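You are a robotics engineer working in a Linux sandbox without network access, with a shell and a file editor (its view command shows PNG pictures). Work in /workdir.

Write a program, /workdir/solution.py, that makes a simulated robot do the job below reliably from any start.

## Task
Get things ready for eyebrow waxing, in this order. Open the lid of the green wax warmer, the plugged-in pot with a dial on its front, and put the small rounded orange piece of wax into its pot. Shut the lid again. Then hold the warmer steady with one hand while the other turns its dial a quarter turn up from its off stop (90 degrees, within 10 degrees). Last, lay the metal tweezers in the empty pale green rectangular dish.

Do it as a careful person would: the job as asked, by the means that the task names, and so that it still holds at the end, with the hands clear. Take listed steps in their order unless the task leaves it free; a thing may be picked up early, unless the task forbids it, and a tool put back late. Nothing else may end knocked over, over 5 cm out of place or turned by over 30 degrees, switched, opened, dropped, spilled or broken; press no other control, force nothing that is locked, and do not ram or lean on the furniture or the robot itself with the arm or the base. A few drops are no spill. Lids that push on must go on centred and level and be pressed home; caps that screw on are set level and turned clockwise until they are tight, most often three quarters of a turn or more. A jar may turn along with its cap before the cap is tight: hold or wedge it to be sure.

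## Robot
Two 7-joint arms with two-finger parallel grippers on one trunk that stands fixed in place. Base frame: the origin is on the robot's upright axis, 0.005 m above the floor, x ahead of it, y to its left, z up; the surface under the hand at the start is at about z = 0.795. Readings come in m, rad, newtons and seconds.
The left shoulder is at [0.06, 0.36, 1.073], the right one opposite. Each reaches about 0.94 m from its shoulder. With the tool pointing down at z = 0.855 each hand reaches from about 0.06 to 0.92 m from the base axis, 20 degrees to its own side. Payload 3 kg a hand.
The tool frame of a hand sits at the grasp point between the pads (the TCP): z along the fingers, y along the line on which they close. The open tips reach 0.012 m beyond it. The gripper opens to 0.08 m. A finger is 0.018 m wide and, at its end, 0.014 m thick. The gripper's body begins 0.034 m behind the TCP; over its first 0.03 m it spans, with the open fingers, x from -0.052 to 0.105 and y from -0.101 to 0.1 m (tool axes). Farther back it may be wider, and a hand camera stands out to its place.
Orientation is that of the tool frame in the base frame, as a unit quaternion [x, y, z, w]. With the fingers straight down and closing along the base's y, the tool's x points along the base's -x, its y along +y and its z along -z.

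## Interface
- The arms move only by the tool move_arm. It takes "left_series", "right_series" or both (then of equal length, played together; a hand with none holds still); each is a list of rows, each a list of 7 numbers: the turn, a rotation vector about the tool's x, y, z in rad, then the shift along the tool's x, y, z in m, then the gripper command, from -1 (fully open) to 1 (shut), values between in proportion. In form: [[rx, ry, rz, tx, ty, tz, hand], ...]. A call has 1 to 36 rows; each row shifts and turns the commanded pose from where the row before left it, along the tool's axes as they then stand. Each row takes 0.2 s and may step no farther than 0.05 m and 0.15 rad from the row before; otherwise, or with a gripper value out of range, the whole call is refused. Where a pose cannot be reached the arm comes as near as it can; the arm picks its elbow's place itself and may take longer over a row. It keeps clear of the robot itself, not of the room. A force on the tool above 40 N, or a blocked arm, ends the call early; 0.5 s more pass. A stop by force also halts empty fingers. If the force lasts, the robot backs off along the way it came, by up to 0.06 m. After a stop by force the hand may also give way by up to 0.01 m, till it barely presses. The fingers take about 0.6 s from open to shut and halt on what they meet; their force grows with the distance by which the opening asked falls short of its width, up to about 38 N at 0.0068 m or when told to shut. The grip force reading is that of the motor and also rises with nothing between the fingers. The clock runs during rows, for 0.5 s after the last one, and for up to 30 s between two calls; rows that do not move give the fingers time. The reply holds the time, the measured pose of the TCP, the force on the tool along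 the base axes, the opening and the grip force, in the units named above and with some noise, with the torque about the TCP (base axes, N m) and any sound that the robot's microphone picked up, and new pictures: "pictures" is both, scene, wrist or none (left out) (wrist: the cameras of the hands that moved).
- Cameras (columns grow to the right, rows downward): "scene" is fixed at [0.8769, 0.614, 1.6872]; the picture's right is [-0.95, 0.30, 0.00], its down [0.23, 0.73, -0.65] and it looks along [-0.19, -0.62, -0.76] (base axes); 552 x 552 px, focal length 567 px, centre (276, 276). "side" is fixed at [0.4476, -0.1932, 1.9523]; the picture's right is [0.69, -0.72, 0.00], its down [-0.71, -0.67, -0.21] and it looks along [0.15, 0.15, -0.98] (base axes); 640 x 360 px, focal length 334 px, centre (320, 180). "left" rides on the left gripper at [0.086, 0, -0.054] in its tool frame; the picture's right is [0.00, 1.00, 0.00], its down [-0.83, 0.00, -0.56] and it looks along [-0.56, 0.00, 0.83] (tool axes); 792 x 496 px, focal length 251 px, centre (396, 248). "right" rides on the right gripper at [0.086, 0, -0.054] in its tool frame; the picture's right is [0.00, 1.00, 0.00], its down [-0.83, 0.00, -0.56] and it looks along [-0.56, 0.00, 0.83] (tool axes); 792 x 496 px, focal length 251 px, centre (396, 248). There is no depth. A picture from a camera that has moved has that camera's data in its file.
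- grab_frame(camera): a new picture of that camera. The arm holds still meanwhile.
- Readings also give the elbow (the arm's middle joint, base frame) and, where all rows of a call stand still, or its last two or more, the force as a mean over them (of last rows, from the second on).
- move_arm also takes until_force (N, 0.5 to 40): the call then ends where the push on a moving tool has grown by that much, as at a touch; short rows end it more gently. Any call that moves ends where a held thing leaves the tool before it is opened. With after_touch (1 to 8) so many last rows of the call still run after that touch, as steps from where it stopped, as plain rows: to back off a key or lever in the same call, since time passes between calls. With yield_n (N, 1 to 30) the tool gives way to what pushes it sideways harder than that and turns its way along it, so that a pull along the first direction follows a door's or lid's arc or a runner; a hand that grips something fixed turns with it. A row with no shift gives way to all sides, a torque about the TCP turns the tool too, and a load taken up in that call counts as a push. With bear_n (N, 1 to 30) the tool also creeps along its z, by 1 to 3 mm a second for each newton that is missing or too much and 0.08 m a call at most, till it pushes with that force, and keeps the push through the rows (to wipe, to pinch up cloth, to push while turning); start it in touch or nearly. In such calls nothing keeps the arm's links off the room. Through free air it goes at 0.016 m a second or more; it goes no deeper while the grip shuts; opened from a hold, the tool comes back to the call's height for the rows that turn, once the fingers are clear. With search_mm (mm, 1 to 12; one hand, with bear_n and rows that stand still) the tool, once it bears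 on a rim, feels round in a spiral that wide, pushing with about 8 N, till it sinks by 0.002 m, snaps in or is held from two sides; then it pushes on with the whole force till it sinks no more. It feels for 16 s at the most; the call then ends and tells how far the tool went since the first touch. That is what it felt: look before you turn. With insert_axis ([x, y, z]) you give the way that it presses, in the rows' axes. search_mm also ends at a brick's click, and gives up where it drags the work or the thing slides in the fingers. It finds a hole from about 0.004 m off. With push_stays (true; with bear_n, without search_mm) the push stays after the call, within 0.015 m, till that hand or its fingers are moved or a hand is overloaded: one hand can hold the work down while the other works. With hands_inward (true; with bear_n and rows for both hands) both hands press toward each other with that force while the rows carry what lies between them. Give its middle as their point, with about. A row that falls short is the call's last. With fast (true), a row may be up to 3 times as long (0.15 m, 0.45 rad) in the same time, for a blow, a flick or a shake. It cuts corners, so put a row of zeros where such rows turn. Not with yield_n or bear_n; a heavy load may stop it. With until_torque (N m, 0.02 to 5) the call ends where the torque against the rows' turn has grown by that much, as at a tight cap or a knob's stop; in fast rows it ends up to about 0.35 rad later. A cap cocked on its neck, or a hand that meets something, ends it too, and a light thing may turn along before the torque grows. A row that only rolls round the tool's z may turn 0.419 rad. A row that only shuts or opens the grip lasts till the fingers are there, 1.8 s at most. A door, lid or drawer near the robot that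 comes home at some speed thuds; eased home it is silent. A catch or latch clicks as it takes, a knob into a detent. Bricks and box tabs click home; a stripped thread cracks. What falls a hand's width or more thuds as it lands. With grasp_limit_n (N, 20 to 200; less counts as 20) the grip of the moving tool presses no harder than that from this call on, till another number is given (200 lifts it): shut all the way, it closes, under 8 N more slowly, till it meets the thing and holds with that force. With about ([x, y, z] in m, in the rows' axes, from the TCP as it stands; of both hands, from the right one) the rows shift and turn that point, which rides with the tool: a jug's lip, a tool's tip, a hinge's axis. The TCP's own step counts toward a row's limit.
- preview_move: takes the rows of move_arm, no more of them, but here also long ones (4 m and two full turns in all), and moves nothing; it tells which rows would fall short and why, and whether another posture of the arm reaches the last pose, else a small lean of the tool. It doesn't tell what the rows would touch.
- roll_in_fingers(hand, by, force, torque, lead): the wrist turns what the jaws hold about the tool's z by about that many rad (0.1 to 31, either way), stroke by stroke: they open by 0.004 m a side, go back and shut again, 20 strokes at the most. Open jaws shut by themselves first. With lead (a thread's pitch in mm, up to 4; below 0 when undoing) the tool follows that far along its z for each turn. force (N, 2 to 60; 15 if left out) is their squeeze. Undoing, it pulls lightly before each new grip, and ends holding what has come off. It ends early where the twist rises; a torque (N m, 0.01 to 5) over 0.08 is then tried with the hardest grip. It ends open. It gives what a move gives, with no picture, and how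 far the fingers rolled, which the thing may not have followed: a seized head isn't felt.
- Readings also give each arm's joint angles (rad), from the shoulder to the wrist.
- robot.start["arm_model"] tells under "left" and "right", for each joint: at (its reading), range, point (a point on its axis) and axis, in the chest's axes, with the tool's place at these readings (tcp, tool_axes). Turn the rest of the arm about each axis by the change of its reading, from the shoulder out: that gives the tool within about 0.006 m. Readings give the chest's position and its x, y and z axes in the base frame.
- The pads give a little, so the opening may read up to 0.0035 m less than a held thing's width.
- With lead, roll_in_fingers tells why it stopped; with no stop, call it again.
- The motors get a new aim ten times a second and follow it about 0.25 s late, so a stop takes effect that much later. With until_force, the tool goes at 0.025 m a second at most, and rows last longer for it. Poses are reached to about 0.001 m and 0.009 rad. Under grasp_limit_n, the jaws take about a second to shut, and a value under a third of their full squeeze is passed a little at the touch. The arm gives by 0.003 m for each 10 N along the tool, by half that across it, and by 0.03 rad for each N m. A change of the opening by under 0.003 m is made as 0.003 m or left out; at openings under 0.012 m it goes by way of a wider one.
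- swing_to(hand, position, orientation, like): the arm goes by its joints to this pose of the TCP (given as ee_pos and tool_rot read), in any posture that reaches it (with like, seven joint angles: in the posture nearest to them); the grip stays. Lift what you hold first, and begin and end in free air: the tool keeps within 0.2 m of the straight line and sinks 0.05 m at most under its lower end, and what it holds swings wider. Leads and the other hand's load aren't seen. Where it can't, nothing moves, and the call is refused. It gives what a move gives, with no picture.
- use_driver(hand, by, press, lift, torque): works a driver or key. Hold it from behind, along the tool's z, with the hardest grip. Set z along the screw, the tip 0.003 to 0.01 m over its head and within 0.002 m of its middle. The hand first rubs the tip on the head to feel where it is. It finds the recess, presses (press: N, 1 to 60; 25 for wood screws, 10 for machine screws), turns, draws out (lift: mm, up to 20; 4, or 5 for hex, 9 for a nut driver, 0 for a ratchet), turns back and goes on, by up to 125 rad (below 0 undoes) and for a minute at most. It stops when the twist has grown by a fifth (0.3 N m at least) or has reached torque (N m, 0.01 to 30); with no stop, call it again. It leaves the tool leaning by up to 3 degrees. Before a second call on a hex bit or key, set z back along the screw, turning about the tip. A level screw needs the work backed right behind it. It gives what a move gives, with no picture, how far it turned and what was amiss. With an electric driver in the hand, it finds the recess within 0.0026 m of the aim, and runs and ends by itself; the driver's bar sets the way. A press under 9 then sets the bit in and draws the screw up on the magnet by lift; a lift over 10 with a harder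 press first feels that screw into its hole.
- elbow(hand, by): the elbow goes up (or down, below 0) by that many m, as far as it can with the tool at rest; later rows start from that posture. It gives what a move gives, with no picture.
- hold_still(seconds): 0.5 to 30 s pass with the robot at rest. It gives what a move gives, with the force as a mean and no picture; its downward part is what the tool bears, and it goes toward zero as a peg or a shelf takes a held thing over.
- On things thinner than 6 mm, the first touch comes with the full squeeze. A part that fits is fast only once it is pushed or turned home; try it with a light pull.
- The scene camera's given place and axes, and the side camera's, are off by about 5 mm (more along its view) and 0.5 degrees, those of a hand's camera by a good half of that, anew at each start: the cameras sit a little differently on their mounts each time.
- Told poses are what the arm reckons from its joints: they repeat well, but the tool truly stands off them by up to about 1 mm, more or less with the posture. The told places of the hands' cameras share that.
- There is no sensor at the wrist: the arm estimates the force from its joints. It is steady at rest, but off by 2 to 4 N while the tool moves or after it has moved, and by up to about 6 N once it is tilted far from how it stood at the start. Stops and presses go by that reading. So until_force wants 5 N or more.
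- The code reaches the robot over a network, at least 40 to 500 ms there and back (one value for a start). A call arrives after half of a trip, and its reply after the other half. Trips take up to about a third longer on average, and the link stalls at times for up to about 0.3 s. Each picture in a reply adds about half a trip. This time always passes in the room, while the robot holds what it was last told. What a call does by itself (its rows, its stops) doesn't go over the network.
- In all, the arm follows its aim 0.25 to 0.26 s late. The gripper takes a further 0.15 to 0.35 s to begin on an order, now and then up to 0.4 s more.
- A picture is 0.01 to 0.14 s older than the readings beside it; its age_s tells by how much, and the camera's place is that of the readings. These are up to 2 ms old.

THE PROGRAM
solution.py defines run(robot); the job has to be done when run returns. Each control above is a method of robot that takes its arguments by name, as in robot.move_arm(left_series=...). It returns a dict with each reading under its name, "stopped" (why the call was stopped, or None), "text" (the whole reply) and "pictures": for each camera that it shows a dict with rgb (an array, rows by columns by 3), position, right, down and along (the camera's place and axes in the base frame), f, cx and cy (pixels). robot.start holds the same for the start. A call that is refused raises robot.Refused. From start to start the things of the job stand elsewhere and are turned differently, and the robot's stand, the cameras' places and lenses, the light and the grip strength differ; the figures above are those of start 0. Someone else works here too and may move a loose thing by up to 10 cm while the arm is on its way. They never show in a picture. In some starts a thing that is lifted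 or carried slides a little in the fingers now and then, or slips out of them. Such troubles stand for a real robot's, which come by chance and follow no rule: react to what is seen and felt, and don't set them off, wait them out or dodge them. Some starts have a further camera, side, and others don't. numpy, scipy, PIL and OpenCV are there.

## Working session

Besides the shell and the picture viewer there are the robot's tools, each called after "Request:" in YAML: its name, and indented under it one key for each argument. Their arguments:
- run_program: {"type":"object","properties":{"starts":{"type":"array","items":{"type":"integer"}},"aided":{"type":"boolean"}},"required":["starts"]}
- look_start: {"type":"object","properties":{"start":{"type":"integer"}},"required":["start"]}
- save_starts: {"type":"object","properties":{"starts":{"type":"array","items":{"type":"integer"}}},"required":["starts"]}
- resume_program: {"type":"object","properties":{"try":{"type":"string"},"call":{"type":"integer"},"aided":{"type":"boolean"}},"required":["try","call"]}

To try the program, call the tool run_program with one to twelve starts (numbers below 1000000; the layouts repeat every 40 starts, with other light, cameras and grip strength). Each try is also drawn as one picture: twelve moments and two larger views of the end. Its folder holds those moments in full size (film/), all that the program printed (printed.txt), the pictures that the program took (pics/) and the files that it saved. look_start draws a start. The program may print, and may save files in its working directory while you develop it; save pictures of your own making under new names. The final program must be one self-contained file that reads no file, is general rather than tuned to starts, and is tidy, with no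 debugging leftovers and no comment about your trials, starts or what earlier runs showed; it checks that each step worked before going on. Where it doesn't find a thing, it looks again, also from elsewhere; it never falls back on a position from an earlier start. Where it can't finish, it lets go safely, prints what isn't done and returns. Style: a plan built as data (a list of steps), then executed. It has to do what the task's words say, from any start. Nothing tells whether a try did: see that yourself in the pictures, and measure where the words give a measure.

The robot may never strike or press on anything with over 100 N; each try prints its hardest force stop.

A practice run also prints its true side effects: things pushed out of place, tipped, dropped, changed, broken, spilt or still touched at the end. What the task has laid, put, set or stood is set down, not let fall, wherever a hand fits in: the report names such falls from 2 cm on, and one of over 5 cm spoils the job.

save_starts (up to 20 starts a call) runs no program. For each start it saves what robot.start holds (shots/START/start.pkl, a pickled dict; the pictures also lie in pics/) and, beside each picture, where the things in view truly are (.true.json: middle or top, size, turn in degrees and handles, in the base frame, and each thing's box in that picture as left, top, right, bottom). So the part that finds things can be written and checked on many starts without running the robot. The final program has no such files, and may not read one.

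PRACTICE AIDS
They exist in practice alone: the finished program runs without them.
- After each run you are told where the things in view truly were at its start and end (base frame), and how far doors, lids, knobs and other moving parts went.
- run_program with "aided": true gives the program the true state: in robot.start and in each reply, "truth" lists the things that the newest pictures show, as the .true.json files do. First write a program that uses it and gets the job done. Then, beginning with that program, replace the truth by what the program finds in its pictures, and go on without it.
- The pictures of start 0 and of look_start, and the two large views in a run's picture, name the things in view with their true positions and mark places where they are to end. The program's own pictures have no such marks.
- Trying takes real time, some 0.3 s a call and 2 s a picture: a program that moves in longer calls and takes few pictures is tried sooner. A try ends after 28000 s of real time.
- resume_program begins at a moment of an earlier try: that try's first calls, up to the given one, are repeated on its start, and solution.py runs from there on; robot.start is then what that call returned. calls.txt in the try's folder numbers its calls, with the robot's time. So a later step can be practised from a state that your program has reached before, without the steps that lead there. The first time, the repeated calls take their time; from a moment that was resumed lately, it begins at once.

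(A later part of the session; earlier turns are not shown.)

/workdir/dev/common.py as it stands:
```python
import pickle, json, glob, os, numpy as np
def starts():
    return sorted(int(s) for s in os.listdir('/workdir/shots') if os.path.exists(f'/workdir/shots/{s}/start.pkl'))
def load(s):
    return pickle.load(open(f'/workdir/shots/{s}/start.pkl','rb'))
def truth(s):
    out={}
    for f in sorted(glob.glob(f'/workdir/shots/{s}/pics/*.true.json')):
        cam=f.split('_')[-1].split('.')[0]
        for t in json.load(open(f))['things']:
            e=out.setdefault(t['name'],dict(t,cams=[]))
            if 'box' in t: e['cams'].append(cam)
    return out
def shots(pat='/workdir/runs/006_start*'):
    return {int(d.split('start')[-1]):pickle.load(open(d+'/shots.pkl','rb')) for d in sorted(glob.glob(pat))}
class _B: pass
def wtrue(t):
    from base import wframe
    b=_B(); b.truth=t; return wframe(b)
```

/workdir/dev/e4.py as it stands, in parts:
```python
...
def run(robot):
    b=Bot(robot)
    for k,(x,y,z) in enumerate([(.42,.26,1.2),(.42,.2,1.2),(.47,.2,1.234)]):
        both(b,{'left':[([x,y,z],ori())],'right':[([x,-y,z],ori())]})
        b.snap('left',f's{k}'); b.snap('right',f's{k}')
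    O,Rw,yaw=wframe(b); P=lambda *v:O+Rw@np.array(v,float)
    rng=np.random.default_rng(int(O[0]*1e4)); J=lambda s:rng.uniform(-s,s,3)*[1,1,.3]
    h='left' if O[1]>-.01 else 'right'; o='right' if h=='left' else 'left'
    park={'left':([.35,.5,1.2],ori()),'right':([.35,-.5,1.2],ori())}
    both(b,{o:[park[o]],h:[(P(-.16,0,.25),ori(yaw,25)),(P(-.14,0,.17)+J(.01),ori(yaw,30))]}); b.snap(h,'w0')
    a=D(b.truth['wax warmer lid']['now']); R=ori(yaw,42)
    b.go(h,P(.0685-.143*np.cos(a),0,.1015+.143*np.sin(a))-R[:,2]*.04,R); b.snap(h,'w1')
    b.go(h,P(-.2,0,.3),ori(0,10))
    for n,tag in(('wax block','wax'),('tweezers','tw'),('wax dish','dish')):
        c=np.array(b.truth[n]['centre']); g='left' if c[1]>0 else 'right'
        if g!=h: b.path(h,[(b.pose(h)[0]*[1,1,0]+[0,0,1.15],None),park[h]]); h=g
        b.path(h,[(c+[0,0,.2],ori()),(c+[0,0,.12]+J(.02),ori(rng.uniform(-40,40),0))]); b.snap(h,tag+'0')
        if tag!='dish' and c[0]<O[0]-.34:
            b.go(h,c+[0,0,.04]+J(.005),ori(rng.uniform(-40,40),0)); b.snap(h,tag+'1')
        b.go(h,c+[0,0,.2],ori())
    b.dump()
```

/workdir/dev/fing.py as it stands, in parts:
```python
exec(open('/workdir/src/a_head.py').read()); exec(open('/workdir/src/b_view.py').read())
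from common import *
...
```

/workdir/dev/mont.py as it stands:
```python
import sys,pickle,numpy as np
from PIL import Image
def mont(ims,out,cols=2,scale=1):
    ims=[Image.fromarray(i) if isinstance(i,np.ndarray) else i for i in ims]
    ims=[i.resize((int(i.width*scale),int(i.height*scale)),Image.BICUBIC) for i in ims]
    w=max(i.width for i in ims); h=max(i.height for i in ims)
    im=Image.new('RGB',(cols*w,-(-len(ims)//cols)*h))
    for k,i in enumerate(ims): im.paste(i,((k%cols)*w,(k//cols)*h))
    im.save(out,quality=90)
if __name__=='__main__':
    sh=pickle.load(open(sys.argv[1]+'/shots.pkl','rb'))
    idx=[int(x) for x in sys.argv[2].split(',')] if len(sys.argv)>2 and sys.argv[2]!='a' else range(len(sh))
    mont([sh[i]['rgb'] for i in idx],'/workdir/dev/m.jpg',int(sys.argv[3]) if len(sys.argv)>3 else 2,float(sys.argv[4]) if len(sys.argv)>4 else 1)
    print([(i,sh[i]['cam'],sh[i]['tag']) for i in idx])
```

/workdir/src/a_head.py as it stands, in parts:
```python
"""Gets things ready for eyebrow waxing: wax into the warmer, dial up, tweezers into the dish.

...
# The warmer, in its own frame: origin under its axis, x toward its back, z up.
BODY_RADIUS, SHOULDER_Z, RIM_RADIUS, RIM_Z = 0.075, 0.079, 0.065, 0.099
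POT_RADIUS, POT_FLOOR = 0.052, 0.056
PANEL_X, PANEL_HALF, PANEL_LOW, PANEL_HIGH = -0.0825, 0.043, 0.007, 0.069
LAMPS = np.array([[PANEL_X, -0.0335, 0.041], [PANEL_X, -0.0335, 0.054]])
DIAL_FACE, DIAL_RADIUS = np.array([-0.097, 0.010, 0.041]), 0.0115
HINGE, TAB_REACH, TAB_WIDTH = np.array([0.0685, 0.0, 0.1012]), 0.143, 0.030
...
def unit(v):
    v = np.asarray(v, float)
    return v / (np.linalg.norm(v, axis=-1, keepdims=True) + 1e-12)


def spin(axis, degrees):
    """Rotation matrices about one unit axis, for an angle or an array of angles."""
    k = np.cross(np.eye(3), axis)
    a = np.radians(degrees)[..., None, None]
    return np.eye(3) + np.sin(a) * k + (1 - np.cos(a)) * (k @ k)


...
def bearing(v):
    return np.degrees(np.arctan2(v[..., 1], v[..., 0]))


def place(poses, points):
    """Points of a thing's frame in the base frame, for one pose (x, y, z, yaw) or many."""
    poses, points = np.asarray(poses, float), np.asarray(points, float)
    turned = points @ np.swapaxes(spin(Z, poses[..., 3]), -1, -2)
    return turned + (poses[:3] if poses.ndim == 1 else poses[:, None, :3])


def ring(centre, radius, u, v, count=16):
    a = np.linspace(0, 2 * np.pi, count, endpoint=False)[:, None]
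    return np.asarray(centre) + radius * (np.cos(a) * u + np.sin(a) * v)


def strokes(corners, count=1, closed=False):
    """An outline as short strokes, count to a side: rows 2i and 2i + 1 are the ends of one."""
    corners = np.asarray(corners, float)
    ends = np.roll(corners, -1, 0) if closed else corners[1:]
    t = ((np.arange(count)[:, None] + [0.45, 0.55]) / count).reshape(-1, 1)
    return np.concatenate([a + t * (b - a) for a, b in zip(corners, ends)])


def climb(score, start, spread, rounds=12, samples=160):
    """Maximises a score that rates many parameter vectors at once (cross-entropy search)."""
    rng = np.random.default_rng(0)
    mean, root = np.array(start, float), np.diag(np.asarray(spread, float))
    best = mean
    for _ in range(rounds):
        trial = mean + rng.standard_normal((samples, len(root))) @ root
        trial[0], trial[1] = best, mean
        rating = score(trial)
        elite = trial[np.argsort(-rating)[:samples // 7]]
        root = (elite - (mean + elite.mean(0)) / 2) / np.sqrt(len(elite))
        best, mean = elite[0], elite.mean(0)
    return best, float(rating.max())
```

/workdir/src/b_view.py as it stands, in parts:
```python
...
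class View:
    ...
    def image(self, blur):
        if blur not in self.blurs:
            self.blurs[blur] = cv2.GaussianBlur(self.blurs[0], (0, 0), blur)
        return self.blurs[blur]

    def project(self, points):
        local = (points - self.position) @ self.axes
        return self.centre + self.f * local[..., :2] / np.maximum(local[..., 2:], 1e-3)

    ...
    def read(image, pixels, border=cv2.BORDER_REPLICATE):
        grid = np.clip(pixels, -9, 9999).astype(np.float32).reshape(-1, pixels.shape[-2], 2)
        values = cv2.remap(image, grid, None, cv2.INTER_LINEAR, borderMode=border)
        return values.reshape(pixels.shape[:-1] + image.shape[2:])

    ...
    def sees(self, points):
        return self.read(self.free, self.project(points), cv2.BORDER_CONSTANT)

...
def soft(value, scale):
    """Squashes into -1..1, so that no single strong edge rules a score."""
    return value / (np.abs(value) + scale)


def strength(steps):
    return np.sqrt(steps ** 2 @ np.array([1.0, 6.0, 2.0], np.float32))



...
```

View /workdir/dev/m.jpg

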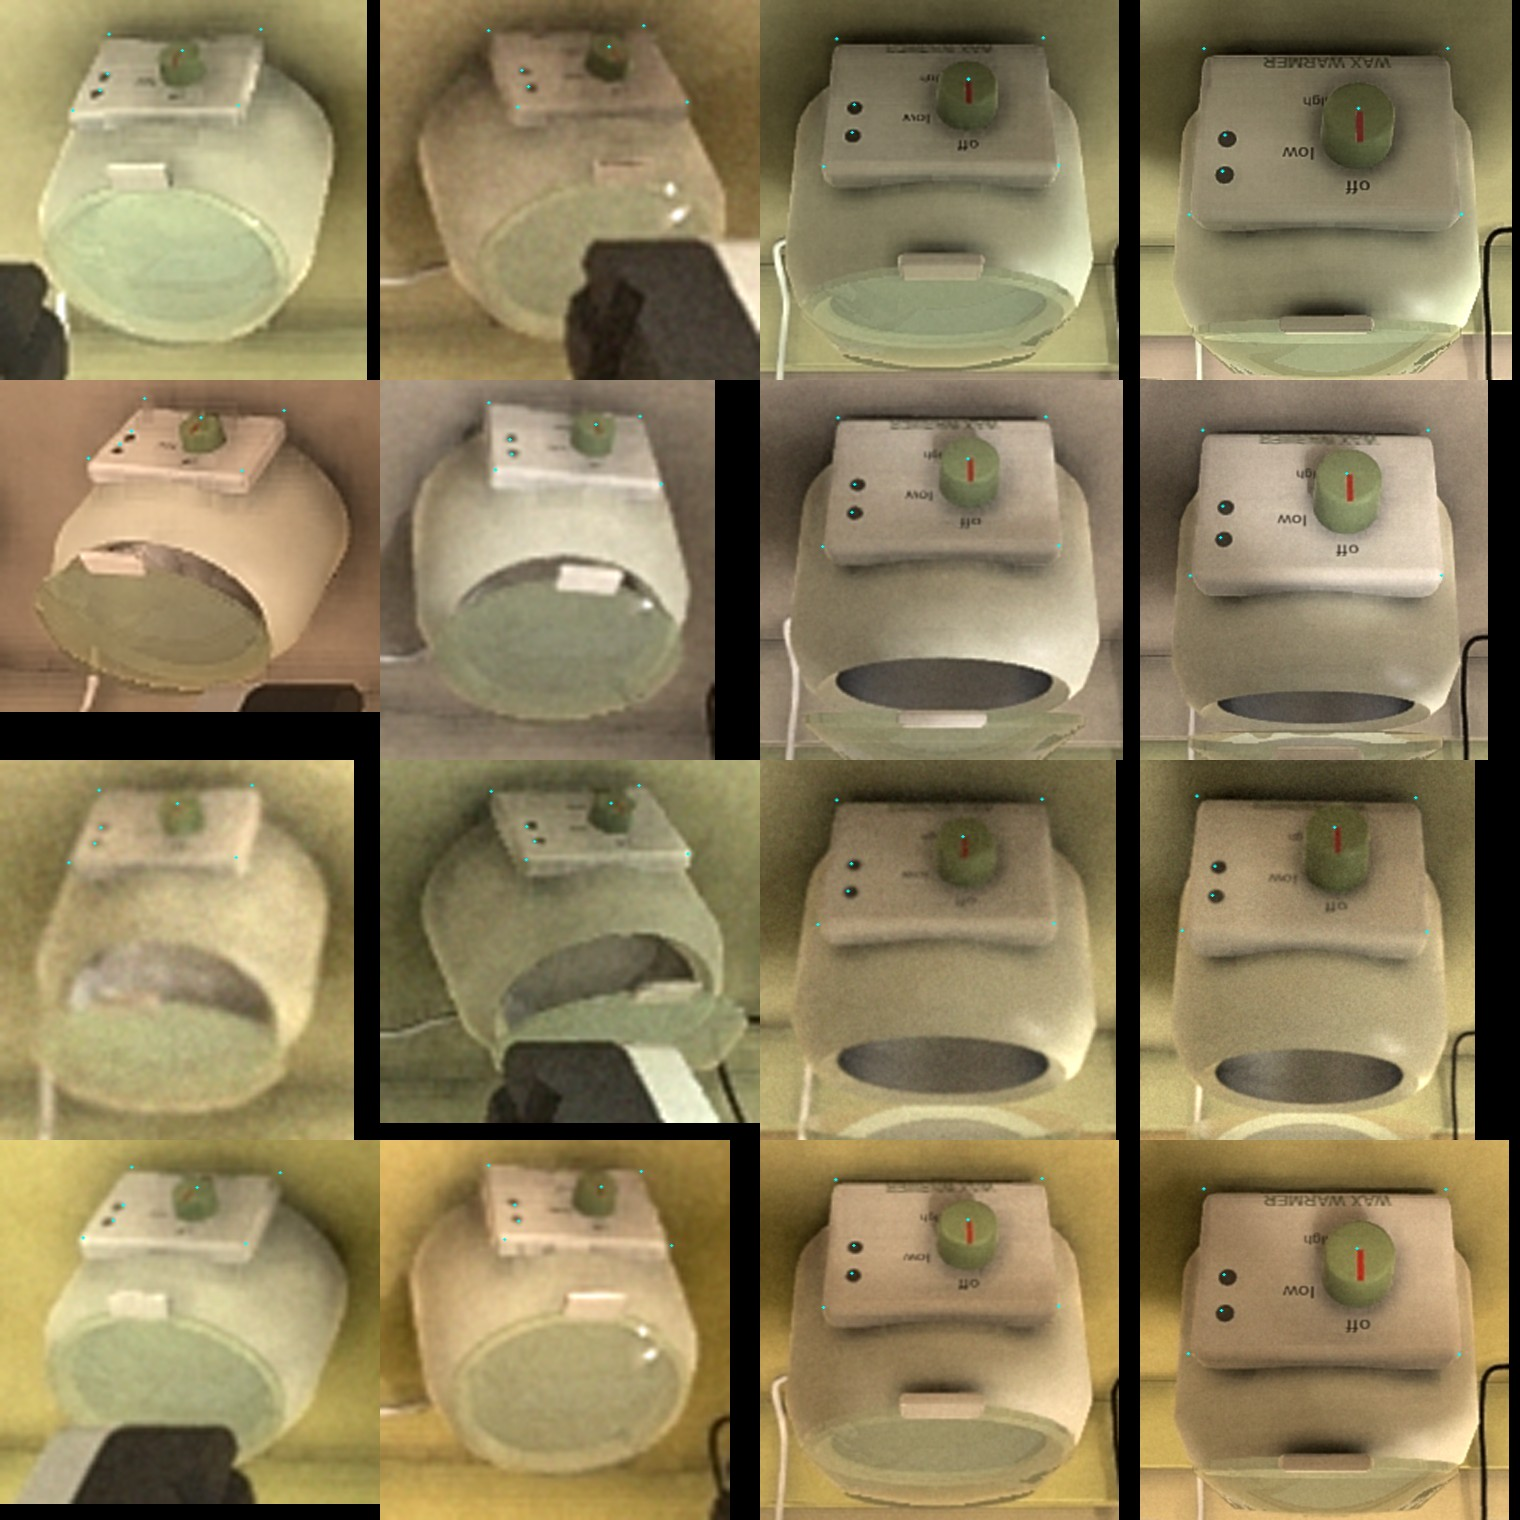

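```bash
cd /workdir && cat > src/c_warmer.py <<'EOF'

# ---------------------------------------------------------------- finding the warmer

def lid_points(points, angle):
    """Points of the shut lid as they stand at an opening angle (or many), in the warmer's frame."""
    return (np.asarray(points) - HINGE) @ np.swapaxes(spin(Y, angle), -1, -2) + HINGE


def dial_contrast(view, poses, blur):
    """How much greener and darker the dial is than the panel on both sides of it."""
    face = DIAL_FACE + [[0, 0.006, 0], [0, 0.004, -0.004], [0, 0, -0.005], [0.006, 0, DIAL_RADIUS]]
    panel = [[PANEL_X, DIAL_FACE[1] + y, z] for y, z in ((0.022, 0.04), (-0.024, 0.035), (0.01, 0.064))]
    colours = view.colours(place(poses, np.vstack([face, panel])), blur)
    change = (colours[:, 4:] - colours[:, :4].mean(1, keepdims=True)).min(1)
    return np.minimum(soft(change[:, 0], 0.1), soft(change[:, 1], 0.04))


def warmer_score(view, poses, blur):
    """How well warmer poses fit a view, from 0 to 1: dial, lamps, panel and the body's outline."""
    def steps(ends):
        return view.steps(place(poses, ends), blur)

    lamps = np.vstack([strokes(ring(lamp, 0.003, Y, Z, 6), closed=True) for lamp in LAMPS])
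    knob = strokes(ring(DIAL_FACE, DIAL_RADIUS, -Y, -Z, 12)[:7])
    corners = [[PANEL_X, y * PANEL_HALF, z] for y, z in ((-1, PANEL_HIGH), (-1, PANEL_LOW), (1, PANEL_LOW), (1, PANEL_HIGH))]
    panel = steps(strokes(corners, 5))
    eye = view.position - poses[0, :3]
    outline = []
    for side, (low, high) in itertools.product((1, -1), zip(PROFILE, PROFILE[1:])):
        slope = (low[0] - high[0]) / (high[1] - low[1])
        cosine = np.clip((low[0] - slope * (eye[2] - low[1])) / np.hypot(*eye[:2]), -1, 1)
        out = spin(Z, bearing(eye) + side * np.degrees(np.arccos(cosine))) @ X
        outline.append(strokes([r * out + z * Z for r, z in (low, high)], 4))
    body = view.steps(np.vstack(outline) + poses[:, None, :3], blur)
    terms = [dial_contrast(view, poses, blur), soft(steps(lamps)[..., 0], 0.08).mean(1),
             soft(steps(knob)[..., 1], 0.04).mean(1), soft(-panel[:, 5:10, 0], 0.15).mean(1) / 2,
             soft(strength(panel), 0.15).mean(1) / 2, soft(strength(body), 0.15).mean(1) * 2]
    return sum(terms) / 6


def fit_warmer(views, pose, spread, blurs=(2.0, 0.9)):
    """Refines a warmer pose in the views that show its panel; gives the pose and its score."""
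    marks = place(pose, np.vstack([LAMPS, DIAL_FACE]))
    views = [view for view in views if view.sees(marks).all()]
    quality = 0.0
    for blur in blurs if views else ():
        def about_dial(trial):
            poses = pose + trial
            poses[:, :3] += place(pose, DIAL_FACE) + trial[:, :3] - place(poses, [DIAL_FACE])[:, 0]
            return poses
        change, quality = climb(lambda trial: np.mean([warmer_score(v, about_dial(trial), blur) for v in views], 0),
                                np.zeros(4), spread, 10, 140)
        pose, spread = about_dial(change[None])[0], np.minimum(spread, [0.003, 0.002, 0.002, 2])
    return pose, quality


def find_warmer(views, counter, around=None):
    """Tries the warmer at every green spot at dial height; gives the best pose and its score."""
    centre, reach, pitch = ((0.7, 0.0), (0.3, 0.5), 0.004) if around is None else (around[:2], (0.22, 0.16), 0.003)
    grid = level_grid(centre, reach, pitch, counter)
    poses = np.c_[grid.reshape(-1, 3), np.full(grid[..., 0].size, 0.0 if around is None else around[3])]
    guesses = [] if around is None else [around]
    for view in views[-2:]:
        contrast = dial_contrast(view, poses, 1.0) * view.sees(place(poses, [DIAL_FACE]))[:, 0]
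        guesses += [poses[i] for i in peaks(contrast.reshape(grid.shape[:2]), 9, 4 if around is None else 2)]
    height = 0.005 if around is None else 0.001
    return max((fit_warmer(views, guess, [0.007, 0.003, height, 9]) for guess in guesses), key=lambda fit: fit[1])


def lid_angle(views, pose):
    """The lid's opening angle, by the outlines of its rim and its pale tab."""
    angles = np.arange(-2.0, 104.0, 0.25)
    rim = strokes(ring([0, 0, LID_Z], LID_RADIUS, X, Y, 36), closed=True)
    tab = strokes([[x, y * TAB_WIDTH / 2, LID_Z] for x, y in ((-0.066, 1), (-0.079, 1), (-0.079, -1), (-0.066, -1))], 4)
    spots = [[x, y, LID_Z] for x, y in ((-0.072, 0.009), (-0.072, -0.009), (-0.052, 0.026), (-0.052, -0.026))]
    score = 0.0
    for view in views:
        for ends in (rim, tab):
            points = place(pose, lid_points(ends, angles))
            score += (soft(strength(view.steps(points, 1.2)), 0.1) * view.sees(points[:, ::2])).mean(1)
        colours = view.colours(place(pose, lid_points(spots, angles)))
        paler = (colours[:, :2] - colours[:, 2:]) @ [0, 1, -0.5]
        score += 0.5 * soft(paler.min(1), 0.08)
    return float(angles[np.argmax(score)])


def dial_angle(view, pose):
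    """How far the dial's red pointer stands clockwise from straight up, or None if it is not seen."""
    ticks = np.arange(-0.012, 0.0121, 0.0003)
    right, up = np.meshgrid(ticks, ticks)
    points = place(pose, DIAL_FACE + np.dstack([0 * up, -right, up]))
    face = np.hypot(right, up) < 0.0098
    red = view.colours(points, 0.7)[..., 1]
    red = red - np.median(red[face])
    if red[face].max() < 0.15 or not view.sees(points)[face].all():
        return None
    weight = np.maximum(red - 0.4 * red[face].max(), 0)[face]
    spots = np.c_[up[face], right[face]]
    line = np.linalg.eigh(np.cov(spots.T, aweights=weight))[1][:, 1]
    middle = unit(weight @ spots)
    return float(bearing(2 * line * np.sign(line @ middle) + middle))

EOF
python - <<'EOF'
p='/workdir/src/a_head.py'; s=open(p).read()
s=s.replace("BODY_RADIUS, SHOULDER_Z, RIM_RADIUS, RIM_Z = 0.075, 0.079, 0.065, 0.099\n","BODY_RADIUS, SHOULDER_Z, RIM_RADIUS, RIM_Z = 0.075, 0.079, 0.065, 0.099\nPROFILE = [(BODY_RADIUS, 0.01), (BODY_RADIUS, SHOULDER_Z), (RIM_RADIUS, RIM_Z)]\nLID_RADIUS, LID_Z = 0.064, 0.101\n")
s=s.replace("0.043, 0.007, 0.069","0.044, 0.009, 0.069")
s=s.replace("def climb(",'''def level_grid(centre, reach, pitch, z):
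    """Points on a level rectangle; x grows along the first axis, y along the second."""
    x, y = (np.arange(c - r, c + r, pitch) for c, r in zip(centre, reach))
    return np.dstack(np.broadcast_arrays(x[:, None], y, z))


def peaks(image, size, count):
    """Flat indices of the highest local maxima."""
    tops = np.flatnonzero(image == ndimage.maximum_filter(image, size))
    return tops[np.argsort(-image.ravel()[tops])[:count]]


def climb(''')
open(p,'w').write(s)
p='/workdir/src/b_view.py'; s=open(p).read()
s=s.replace('''        grid = np.clip(pixels, -9, 9999).astype(np.float32).reshape(-1, pixels.shape[-2], 2)
        values = cv2.remap(image, grid, None, cv2.INTER_LINEAR, borderMode=border)
        return values.reshape(pixels.shape[:-1] + image.shape[2:])''','''        count = pixels.size // 2
        grid = np.resize(np.clip(pixels, -9, 9999).astype(np.float32), (count // 256 + 1, 256, 2))
        values = cv2.remap(image, grid, None, cv2.INTER_LINEAR, borderMode=border)
        return values.reshape((-1,) + image.shape[2:])[:count].reshape(pixels.shape[:-1] + image.shape[2:])''')
open(p,'w').write(s)
EOF
cd dev; cat > tw.py <<'EOF'
from lib import *
E=[]
for s,sh in shots(sys.argv[1] if len(sys.argv)>1 else '/workdir/runs/006_start*').items():
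    views(sh); O,Rw,yaw=wtrue(sh[-1]['truth']); T=np.array([*O,yaw]); t0=time.time(); k=[1000,1000,1000,1]
    sv=[p['view'] for p in sh if p['tag'][0]=='s']
    pose,q=find_warmer(sv,.795); lid=sh[-1]['truth']['wax warmer lid']['now']
    print(s,'far',(pose-T)*k,round(q,2),'t',round(time.time()-t0,1),'lid',lid,lid_angle(sv,pose),end=' | ')
    for p in sh:
        if p['tag'] in('w0','w1'):
            p2,q=find_warmer([p['view']],pose[2],pose); E.append((p2-T)*k)
            print((p2-T)*k,round(q,2),lid_angle([p['view']],p2),round(dial_angle(p['view'],p2) or 999,1),end=' | ')
    print()
print(np.mean(E,0),np.std(E,0))
EOF
python tw.py
```

```text
16 far [-144.03 -336.08  -10.52    4.  ] 0.3 t 1.8 lid 18.9 1.25 | [  37.01 -152.76   -6.59   54.72] 0.18 16.75 999 | [  74.68 -237.73  -14.06    0.49] 0.16 22.5 999 | 
18 far [ -16.82 -594.24   -0.26   -3.42] 0.25 t 1.9 lid 17.0 -2.0 | [ -16.82 -594.24   -0.26   -3.42] 0.0 -1.25 999 | [ -16.82 -594.24   -0.26   -3.42] 0.0 28.0 999 | 
22 far [-3.71 -1.94  0.69  4.25] 0.3 t 1.8 lid -0.0 1.25 | [-4.59 -1.05  0.74 -0.4 ] 0.45 0.5 -1.6 | [-1.87  0.41 -1.56  1.17] 0.44 0.5 -5.9 | 
3 far [-134.76 -357.36  -23.48    3.73] 0.26 t 1.9 lid -0.0 40.0 | [  31.71 -155.94  -21.78   69.41] 0.18 83.75 999 | [-134.76 -357.36  -23.48    3.73] 0.0 17.25 999 | 
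32 far [-63.43 606.95 -20.92  -6.77] 0.29 t 1.9 lid 12.9 0.0 | [-63.43 606.95 -20.92  -6.77] 0.0 71.75 999 | [-63.43 606.95 -20.92  -6.77] 0.0 50.75 999 | 
33 far [-2.28  2.17 -4.1  -1.15] 0.25 t 1.9 lid -0.0 3.0 | [-2.34  1.75 -2.48  0.7 ] 0.41 2.25 -0.8 | [-0.98  2.9  -3.91  2.15] 0.4 1.0 -4.5 | 
5 far [-265.41 -159.83   -5.41    4.29] 0.21 t 1.8 lid 16.1 21.0 | [-100.26 -117.89   -4.21    7.54] 0.14 25.25 999 | [-265.41 -159.83   -5.41    4.29] 0.0 36.25 999 | 
6 far [-57.78 671.85 -11.46  21.16] 0.38 t 1.7 lid 11.0 -2.0 | [-57.78 671.85 -11.46  21.16] 0.0 1.0 999 | [-57.78 671.85 -11.46  21.16] 0.0 95.5 999 | 
[-40.18  11.98  -9.25  10.36] [ 77.5  404.26   8.32  21.22]
```

```bash
cd /workdir/dev; cat > t.py <<'EOF'
from lib import *
import lib
src=open('../src/c_warmer.py').read().replace("return sum(terms) / 6","return np.array(terms)[:,0]")
exec(src)
for s,sh in shots().items():
    views(sh); O,Rw,yaw=wtrue(sh[-1]['truth']); T=np.array([[*O,yaw]])
    print(s,*[warmer_score(p['view'],T,1.5) for p in sh if p['tag'] in('s2','w0','w1')])
EOF
python t.py
```

```text
16 [ 0.51 -0.08 -0.33 -0.27  0.22  1.1 ] [ 0.24 -0.11 -0.06 -0.2   0.26  0.98] [ 0.67 -0.82 -0.36 -0.36  0.27  1.  ] [ 0.66 -0.79 -0.35 -0.36  0.28  0.98]
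18 [ 0.34 -0.2  -0.52 -0.03  0.18  1.13] [ 0.35 -0.42 -0.58  0.05  0.22  1.16] [ 0.65 -0.76 -0.34 -0.24  0.25  1.15] [ 0.67 -0.78 -0.32 -0.2   0.22  1.06]
22 [ 0.57 -0.14 -0.36 -0.21  0.29  1.14] [ 0.37 -0.25 -0.37 -0.26  0.33  1.44] [ 0.68 -0.86 -0.51 -0.35  0.32  1.19] [ 0.68 -0.75 -0.35 -0.4   0.3   1.22]
3 [ 0.49 -0.28 -0.33 -0.16  0.22  1.08] [ 0.51 -0.25 -0.37 -0.21  0.28  1.21] [ 0.64 -0.83 -0.3  -0.35  0.29  1.  ] [ 0.65 -0.75 -0.21 -0.35  0.25  1.01]
32 [ 0.49 -0.01 -0.56 -0.22  0.24  1.07] [ 0.29 -0.09 -0.48 -0.27  0.34  1.34] [ 0.68 -0.86 -0.48 -0.33  0.31  1.18] [ 0.68 -0.86 -0.4  -0.32  0.3   1.11]
33 [ 0.35  0.04 -0.48 -0.26  0.26  1.08] [ 0.54 -0.48 -0.51 -0.23  0.27  1.11] [ 0.67 -0.47 -0.42 -0.37  0.22  0.8 ] [ 0.69 -0.31 -0.25 -0.39  0.28  0.6 ]
5 [ 0.28 -0.06 -0.31 -0.17  0.21  1.04] [ 0.45  0.04 -0.43 -0.11  0.3   1.21] [ 0.72 -0.79 -0.47 -0.28  0.29  1.05] [ 0.71 -0.72 -0.25  0.02  0.23  1.03]
6 [ 0.38  0.06 -0.47 -0.11  0.19  1.06] [ 0.45 -0.31 -0.53 -0.27  0.33  1.28] [ 0.67 -0.86 -0.52 -0.38  0.32  1.11] [ 0.68 -0.82 -0.29 -0.37  0.3   0.97]
```

```bash
cd /workdir/dev; sed -i 's/ring(lamp, 0.003, Y, Z, 6)/ring(lamp, LAMP_RADIUS, Z, Y, 6)/; s/ring(DIAL_FACE, DIAL_RADIUS, -Y, -Z, 12)/ring(DIAL_FACE, DIAL_RADIUS, Y, -Z, 12)/; s/soft(-panel\[/soft(panel[/' ../src/c_warmer.py; sed -i 's/^LAMPS = \(.*\)/LAMPS, LAMP_RADIUS = \1, 0.003/' ../src/a_head.py
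cat > t.py <<'EOF'
from lib import *
import lib
D=[]
for s,sh in shots().items():
    views(sh); O,Rw,yaw=wtrue(sh[-1]['truth']); T=np.array([*O,yaw])
    D.append(([p['view'] for p in sh if p['tag'] in('w0','w1')],T))
names='lx ly lz1 lz2 lr dx dy dz dr ph pl br sz rr'.split()
x=np.array([-82.5,-33.5,41,54,3,-97,10,41,11.5,44,9,75,79,65.])
def setp(x):
    lx,ly,lz1,lz2,lr,dx,dy,dz,dr,ph,pl,br,sz,rr=x/1000
    lib.LAMPS=np.array([[lx,ly,lz1],[lx,ly,lz2]]); lib.LAMP_RADIUS=lr; lib.DIAL_FACE=np.array([dx,dy,dz]); lib.DIAL_RADIUS=dr; lib.PANEL_HALF=ph; lib.PANEL_LOW=pl
    lib.PROFILE=[(br,.01),(br,sz),(rr,.099)]
P=[T for v,T in D]
for it in range(4):
    f=lambda x:(setp(x),np.mean([warmer_score(v,p[None],.9) for (vs,T),p in zip(D,P) for v in vs]))[1]
    b=f(x)
    for st in (1,.5,.25,.12):
        for i in range(len(x)):
            for d in (st,-st):
                y=x.copy(); y[i]+=d; c=f(y)
                if c>b: b,x=c,y
    setp(x); P=np.array([fit_warmer(v,p,[.001,.001,.001,1],(.9,))[0] for (v,T),p in zip(D,P)]); E=P-[T for v,T in D]; P-=E.mean(0)
    print(round(b,3),dict(zip(names,x.round(1).tolist())),E.mean(0)*[1e3,1e3,1e3,1],E.std(0)*[1e3,1e3,1e3,1])
EOF
python t.py
```

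```text
0.577 {'lx': -81.1, 'ly': -32.8, 'lz1': 41.0, 'lz2': 54.1, 'lr': 3.1, 'dx': -95.9, 'dy': 10.4, 'dz': 42.0, 'dr': 11.1, 'ph': 43.5, 'pl': 9.8, 'br': 75.2, 'sz': 79.1, 'rr': 65.6} [ 0.3   0.55 -0.57  0.22] [0.4  1.05 0.49 0.36]
0.613 {'lx': -81.2, 'ly': -32.6, 'lz1': 41.0, 'lz2': 54.1, 'lr': 3.2, 'dx': -96.2, 'dy': 10.5, 'dz': 42.0, 'dr': 11.0, 'ph': 43.5, 'pl': 9.5, 'br': 75.2, 'sz': 77.4, 'rr': 65.8} [ 0.1   0.47 -0.11  0.2 ] [0.4  1.03 0.52 0.38]
0.613 {'lx': -81.2, 'ly': -32.6, 'lz1': 41.1, 'lz2': 54.1, 'lr': 3.2, 'dx': -96.2, 'dy': 10.5, 'dz': 42.0, 'dr': 11.0, 'ph': 43.5, 'pl': 9.5, 'br': 75.2, 'sz': 77.5, 'rr': 65.8} [ 0.12  0.48 -0.18  0.22] [0.39 1.04 0.5  0.37]
0.613 {'lx': -81.4, 'ly': -32.6, 'lz1': 41.1, 'lz2': 54.2, 'lr': 3.2, 'dx': -96.4, 'dy': 10.5, 'dz': 42.0, 'dr': 10.9, 'ph': 43.4, 'pl': 9.5, 'br': 75.2, 'sz': 77.4, 'rr': 65.8} [ 0.06  0.49 -0.11  0.21] [0.42 1.03 0.51 0.36]
```

```bash
cd /workdir/dev; python - <<'EOF'
import re
p='/workdir/src/a_head.py'; s=open(p).read()
s=re.sub(r"BODY_RADIUS, SHOULDER_Z.*","BODY_RADIUS, SHOULDER_Z, RIM_RADIUS, RIM_Z = 0.075, 0.078, 0.066, 0.0985",s,1)
s=re.sub(r"PANEL_X, PANEL_HALF.*","PANEL_X, PANEL_HALF, PANEL_LOW, PANEL_HIGH = -0.082, 0.0434, 0.0095, 0.069",s,1)
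s=re.sub(r"LAMPS, LAMP_RADIUS.*","LAMPS, LAMP_RADIUS = np.array([[-0.0815, -0.0326, 0.0411], [-0.0815, -0.0326, 0.0542]]), 0.0032",s,1)
s=re.sub(r"DIAL_FACE, DIAL_RADIUS.*","DIAL_FACE, DIAL_RADIUS = np.array([-0.0964, 0.0105, 0.0417]), 0.011",s,1)
open(p,'w').write(s)
EOF
python tw.py 2>&1 | grep -v Deprec
```

```text
16 far [-2.76  0.59  1.4  -0.01] 0.49 t 1.8 lid 18.9 19.5 | [-0.68  0.21  0.28 -0.32] 0.56 20.0 2.4 | [-0.69  0.51  0.19 -0.01] 0.58 19.75 0.8 | 
18 far [-183.76 -456.47  -23.47   -9.56] 0.22 t 1.9 lid 17.0 43.75 | [-183.76 -456.47  -23.47   -9.56] 0.0 92.75 999 | [-183.76 -456.47  -23.47   -9.56] 0.0 56.25 999 | 
22 far [-2.66 -1.95  1.35  0.24] 0.53 t 2.0 lid -0.0 0.75 | [-2.63 -1.21  2.36 -0.71] 0.66 -0.5 1.1 | [-0.83  0.43  0.27  0.02] 0.63 -0.25 0.0 | 
3 far [-3.73 -0.51  4.35  0.17] 0.52 t 2.1 lid -0.0 1.25 | [-1.92 -1.54  2.74 -0.57] 0.63 -0.25 1.6 | [-0.14 -0.43  0.48 -0.07] 0.59 -0.5 -0.4 | 
32 far [-0.46  2.61  0.41  0.39] 0.52 t 2.0 lid 12.9 13.75 | [-1.94 -0.22  1.83 -0.29] 0.65 11.0 0.5 | [-0.57  0.06  0.05  0.1 ] 0.62 7.75 0.2 | 
33 far [ 0.46  3.56 -2.23  0.7 ] 0.55 t 1.9 lid -0.0 1.25 | [-0.66  2.9  -1.08  0.76] 0.66 1.5 0.1 | [-0.32  2.77 -0.8   0.75] 0.63 -0.5 0.6 | 
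5 far [-0.65  3.98 -0.24  0.75] 0.49 t 1.9 lid 16.1 14.75 | [-0.16  1.25  0.57  0.63] 0.64 17.0 0.3 | [0.36 0.96 0.41 0.79] 0.62 9.25 0.0 | 
6 far [-0.11  0.13  2.71  0.37] 0.46 t 1.8 lid 11.0 11.75 | [-0.25  0.19 -0.54  0.03] 0.64 10.5 -0.8 | [-0.29  0.12 -0.05 -0.07] 0.6 7.0 -0.6 | 
[-23.64 -56.68  -2.51  -1.13] [ 60.52 151.11   7.98   3.22]<stdin>:3: DeprecationWarning: 'count' is passed as positional argument
<stdin>:4: DeprecationWarning: 'count' is passed as positional argument
<stdin>:5: DeprecationWarning: 'count' is passed as positional argument
<stdin>:6: DeprecationWarning: 'count' is passed as positional argument
```

```bash
cd /workdir/dev; cat > t.py <<'EOF'
from lib import *
ims=[];im2=[]
for s,sh in shots().items():
    views(sh); O,Rw,yaw=wtrue(sh[-1]['truth'])
    for name,tag,reach,z,out,res in(('tweezers','tw0',(.025,.065),.004,ims,.0004),('wax dish','dish0',(.07,.09),.017,im2,.001)):
        for tg in ('s1',tag):
            c=[p for p in sh if p['tag']==tg]; t=c[0]['truth'].get(name) or sh[-1]['truth'][name]
            p=min(c,key=lambda p:abs(p['position'][1]-t['centre'][1])); v=p['view']
            g=place([*t['centre'][:2],O[2],t['yaw']],level_grid((0,0),reach if name=='tweezers' else reach[::-1],res,z))
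            if name!='tweezers': g=g.swapaxes(0,1)
            im=v.read(p['rgb'],v.project(g)); out.append(np.clip(im*1.4,0,255).astype(np.uint8))
    p=[p for p in sh if p['tag']=='wax0'][0]; v=p['view']; c=np.array(p['truth']['wax block']['centre'])
    t,R=p['pose'][p['cam']]; white=v.colours(t+np.array([[.009,.0515,0],[.009,-.0515,0],[.02,0,-.04]])@R.T)
    p=[p for p in sh if p['tag']=='dish0'][0]; v2=p['view']; d=np.array(p['truth']['wax dish']['centre']); t,R=p['pose'][p['cam']]; w2=v2.colours(t+np.array([[.009,.0515,0],[.009,-.0515,0]])@R.T).mean(0)
    print(s,'wax',v.colours(c[None])[0],'counter',np.median(v.colours(ring(c,.04,X,Y)),0),'white',white[:2].mean(0),'| dish',v2.colours(d[None],3)[0],w2)
mont(ims,'m.jpg',4); mont(im2,'m2.jpg',8)
from PIL import Image
mont([Image.open('m.jpg'),Image.open('m2.jpg')],'m.jpg',1)
EOF
python t.py
```

```text
16 wax [4.28 0.44 1.32] counter [4.47 0.09 0.42] white [4.61 0.09 0.29] | dish [ 5.02 -0.03  0.26] [4.92 0.01 0.22]
18 wax [4.7  0.34 0.85] counter [4.94 0.13 0.21] white [4.92 0.03 0.21] | dish [5.2  0.07 0.2 ] [5.3  0.11 0.07]
22 wax [4.22 0.34 1.12] counter [4.6  0.1  0.58] white [4.71 0.06 0.24] | dish [5.02 0.06 0.33] [4.74 0.12 0.26]
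3 wax [4.47 0.3  1.1 ] counter [4.69 0.04 0.33] white [4.8  0.02 0.19] | dish [4.95 0.04 0.31] [4.76 0.1  0.26]
32 wax [4.61 0.32 1.  ] counter [4.9  0.15 0.42] white [5.   0.06 0.18] | dish [ 4.94 -0.    0.27] [4.89 0.06 0.17]
33 wax [4.09 0.4  1.96] counter [4.49 0.21 0.39] white [4.76 0.08 0.27] | dish [4.88 0.   0.18] [4.76 0.07 0.15]
5 wax [4.36 0.39 1.12] counter [4.74 0.14 0.45] white [4.77 0.08 0.17] | dish [ 5.06 -0.01  0.2 ] [4.96 0.04 0.11]
6 wax [4.24 0.56 1.48] counter [4.56 0.25 0.39] white [4.6  0.18 0.33] | dish [ 5.   -0.01  0.22] [4.85 0.05 0.13]
```

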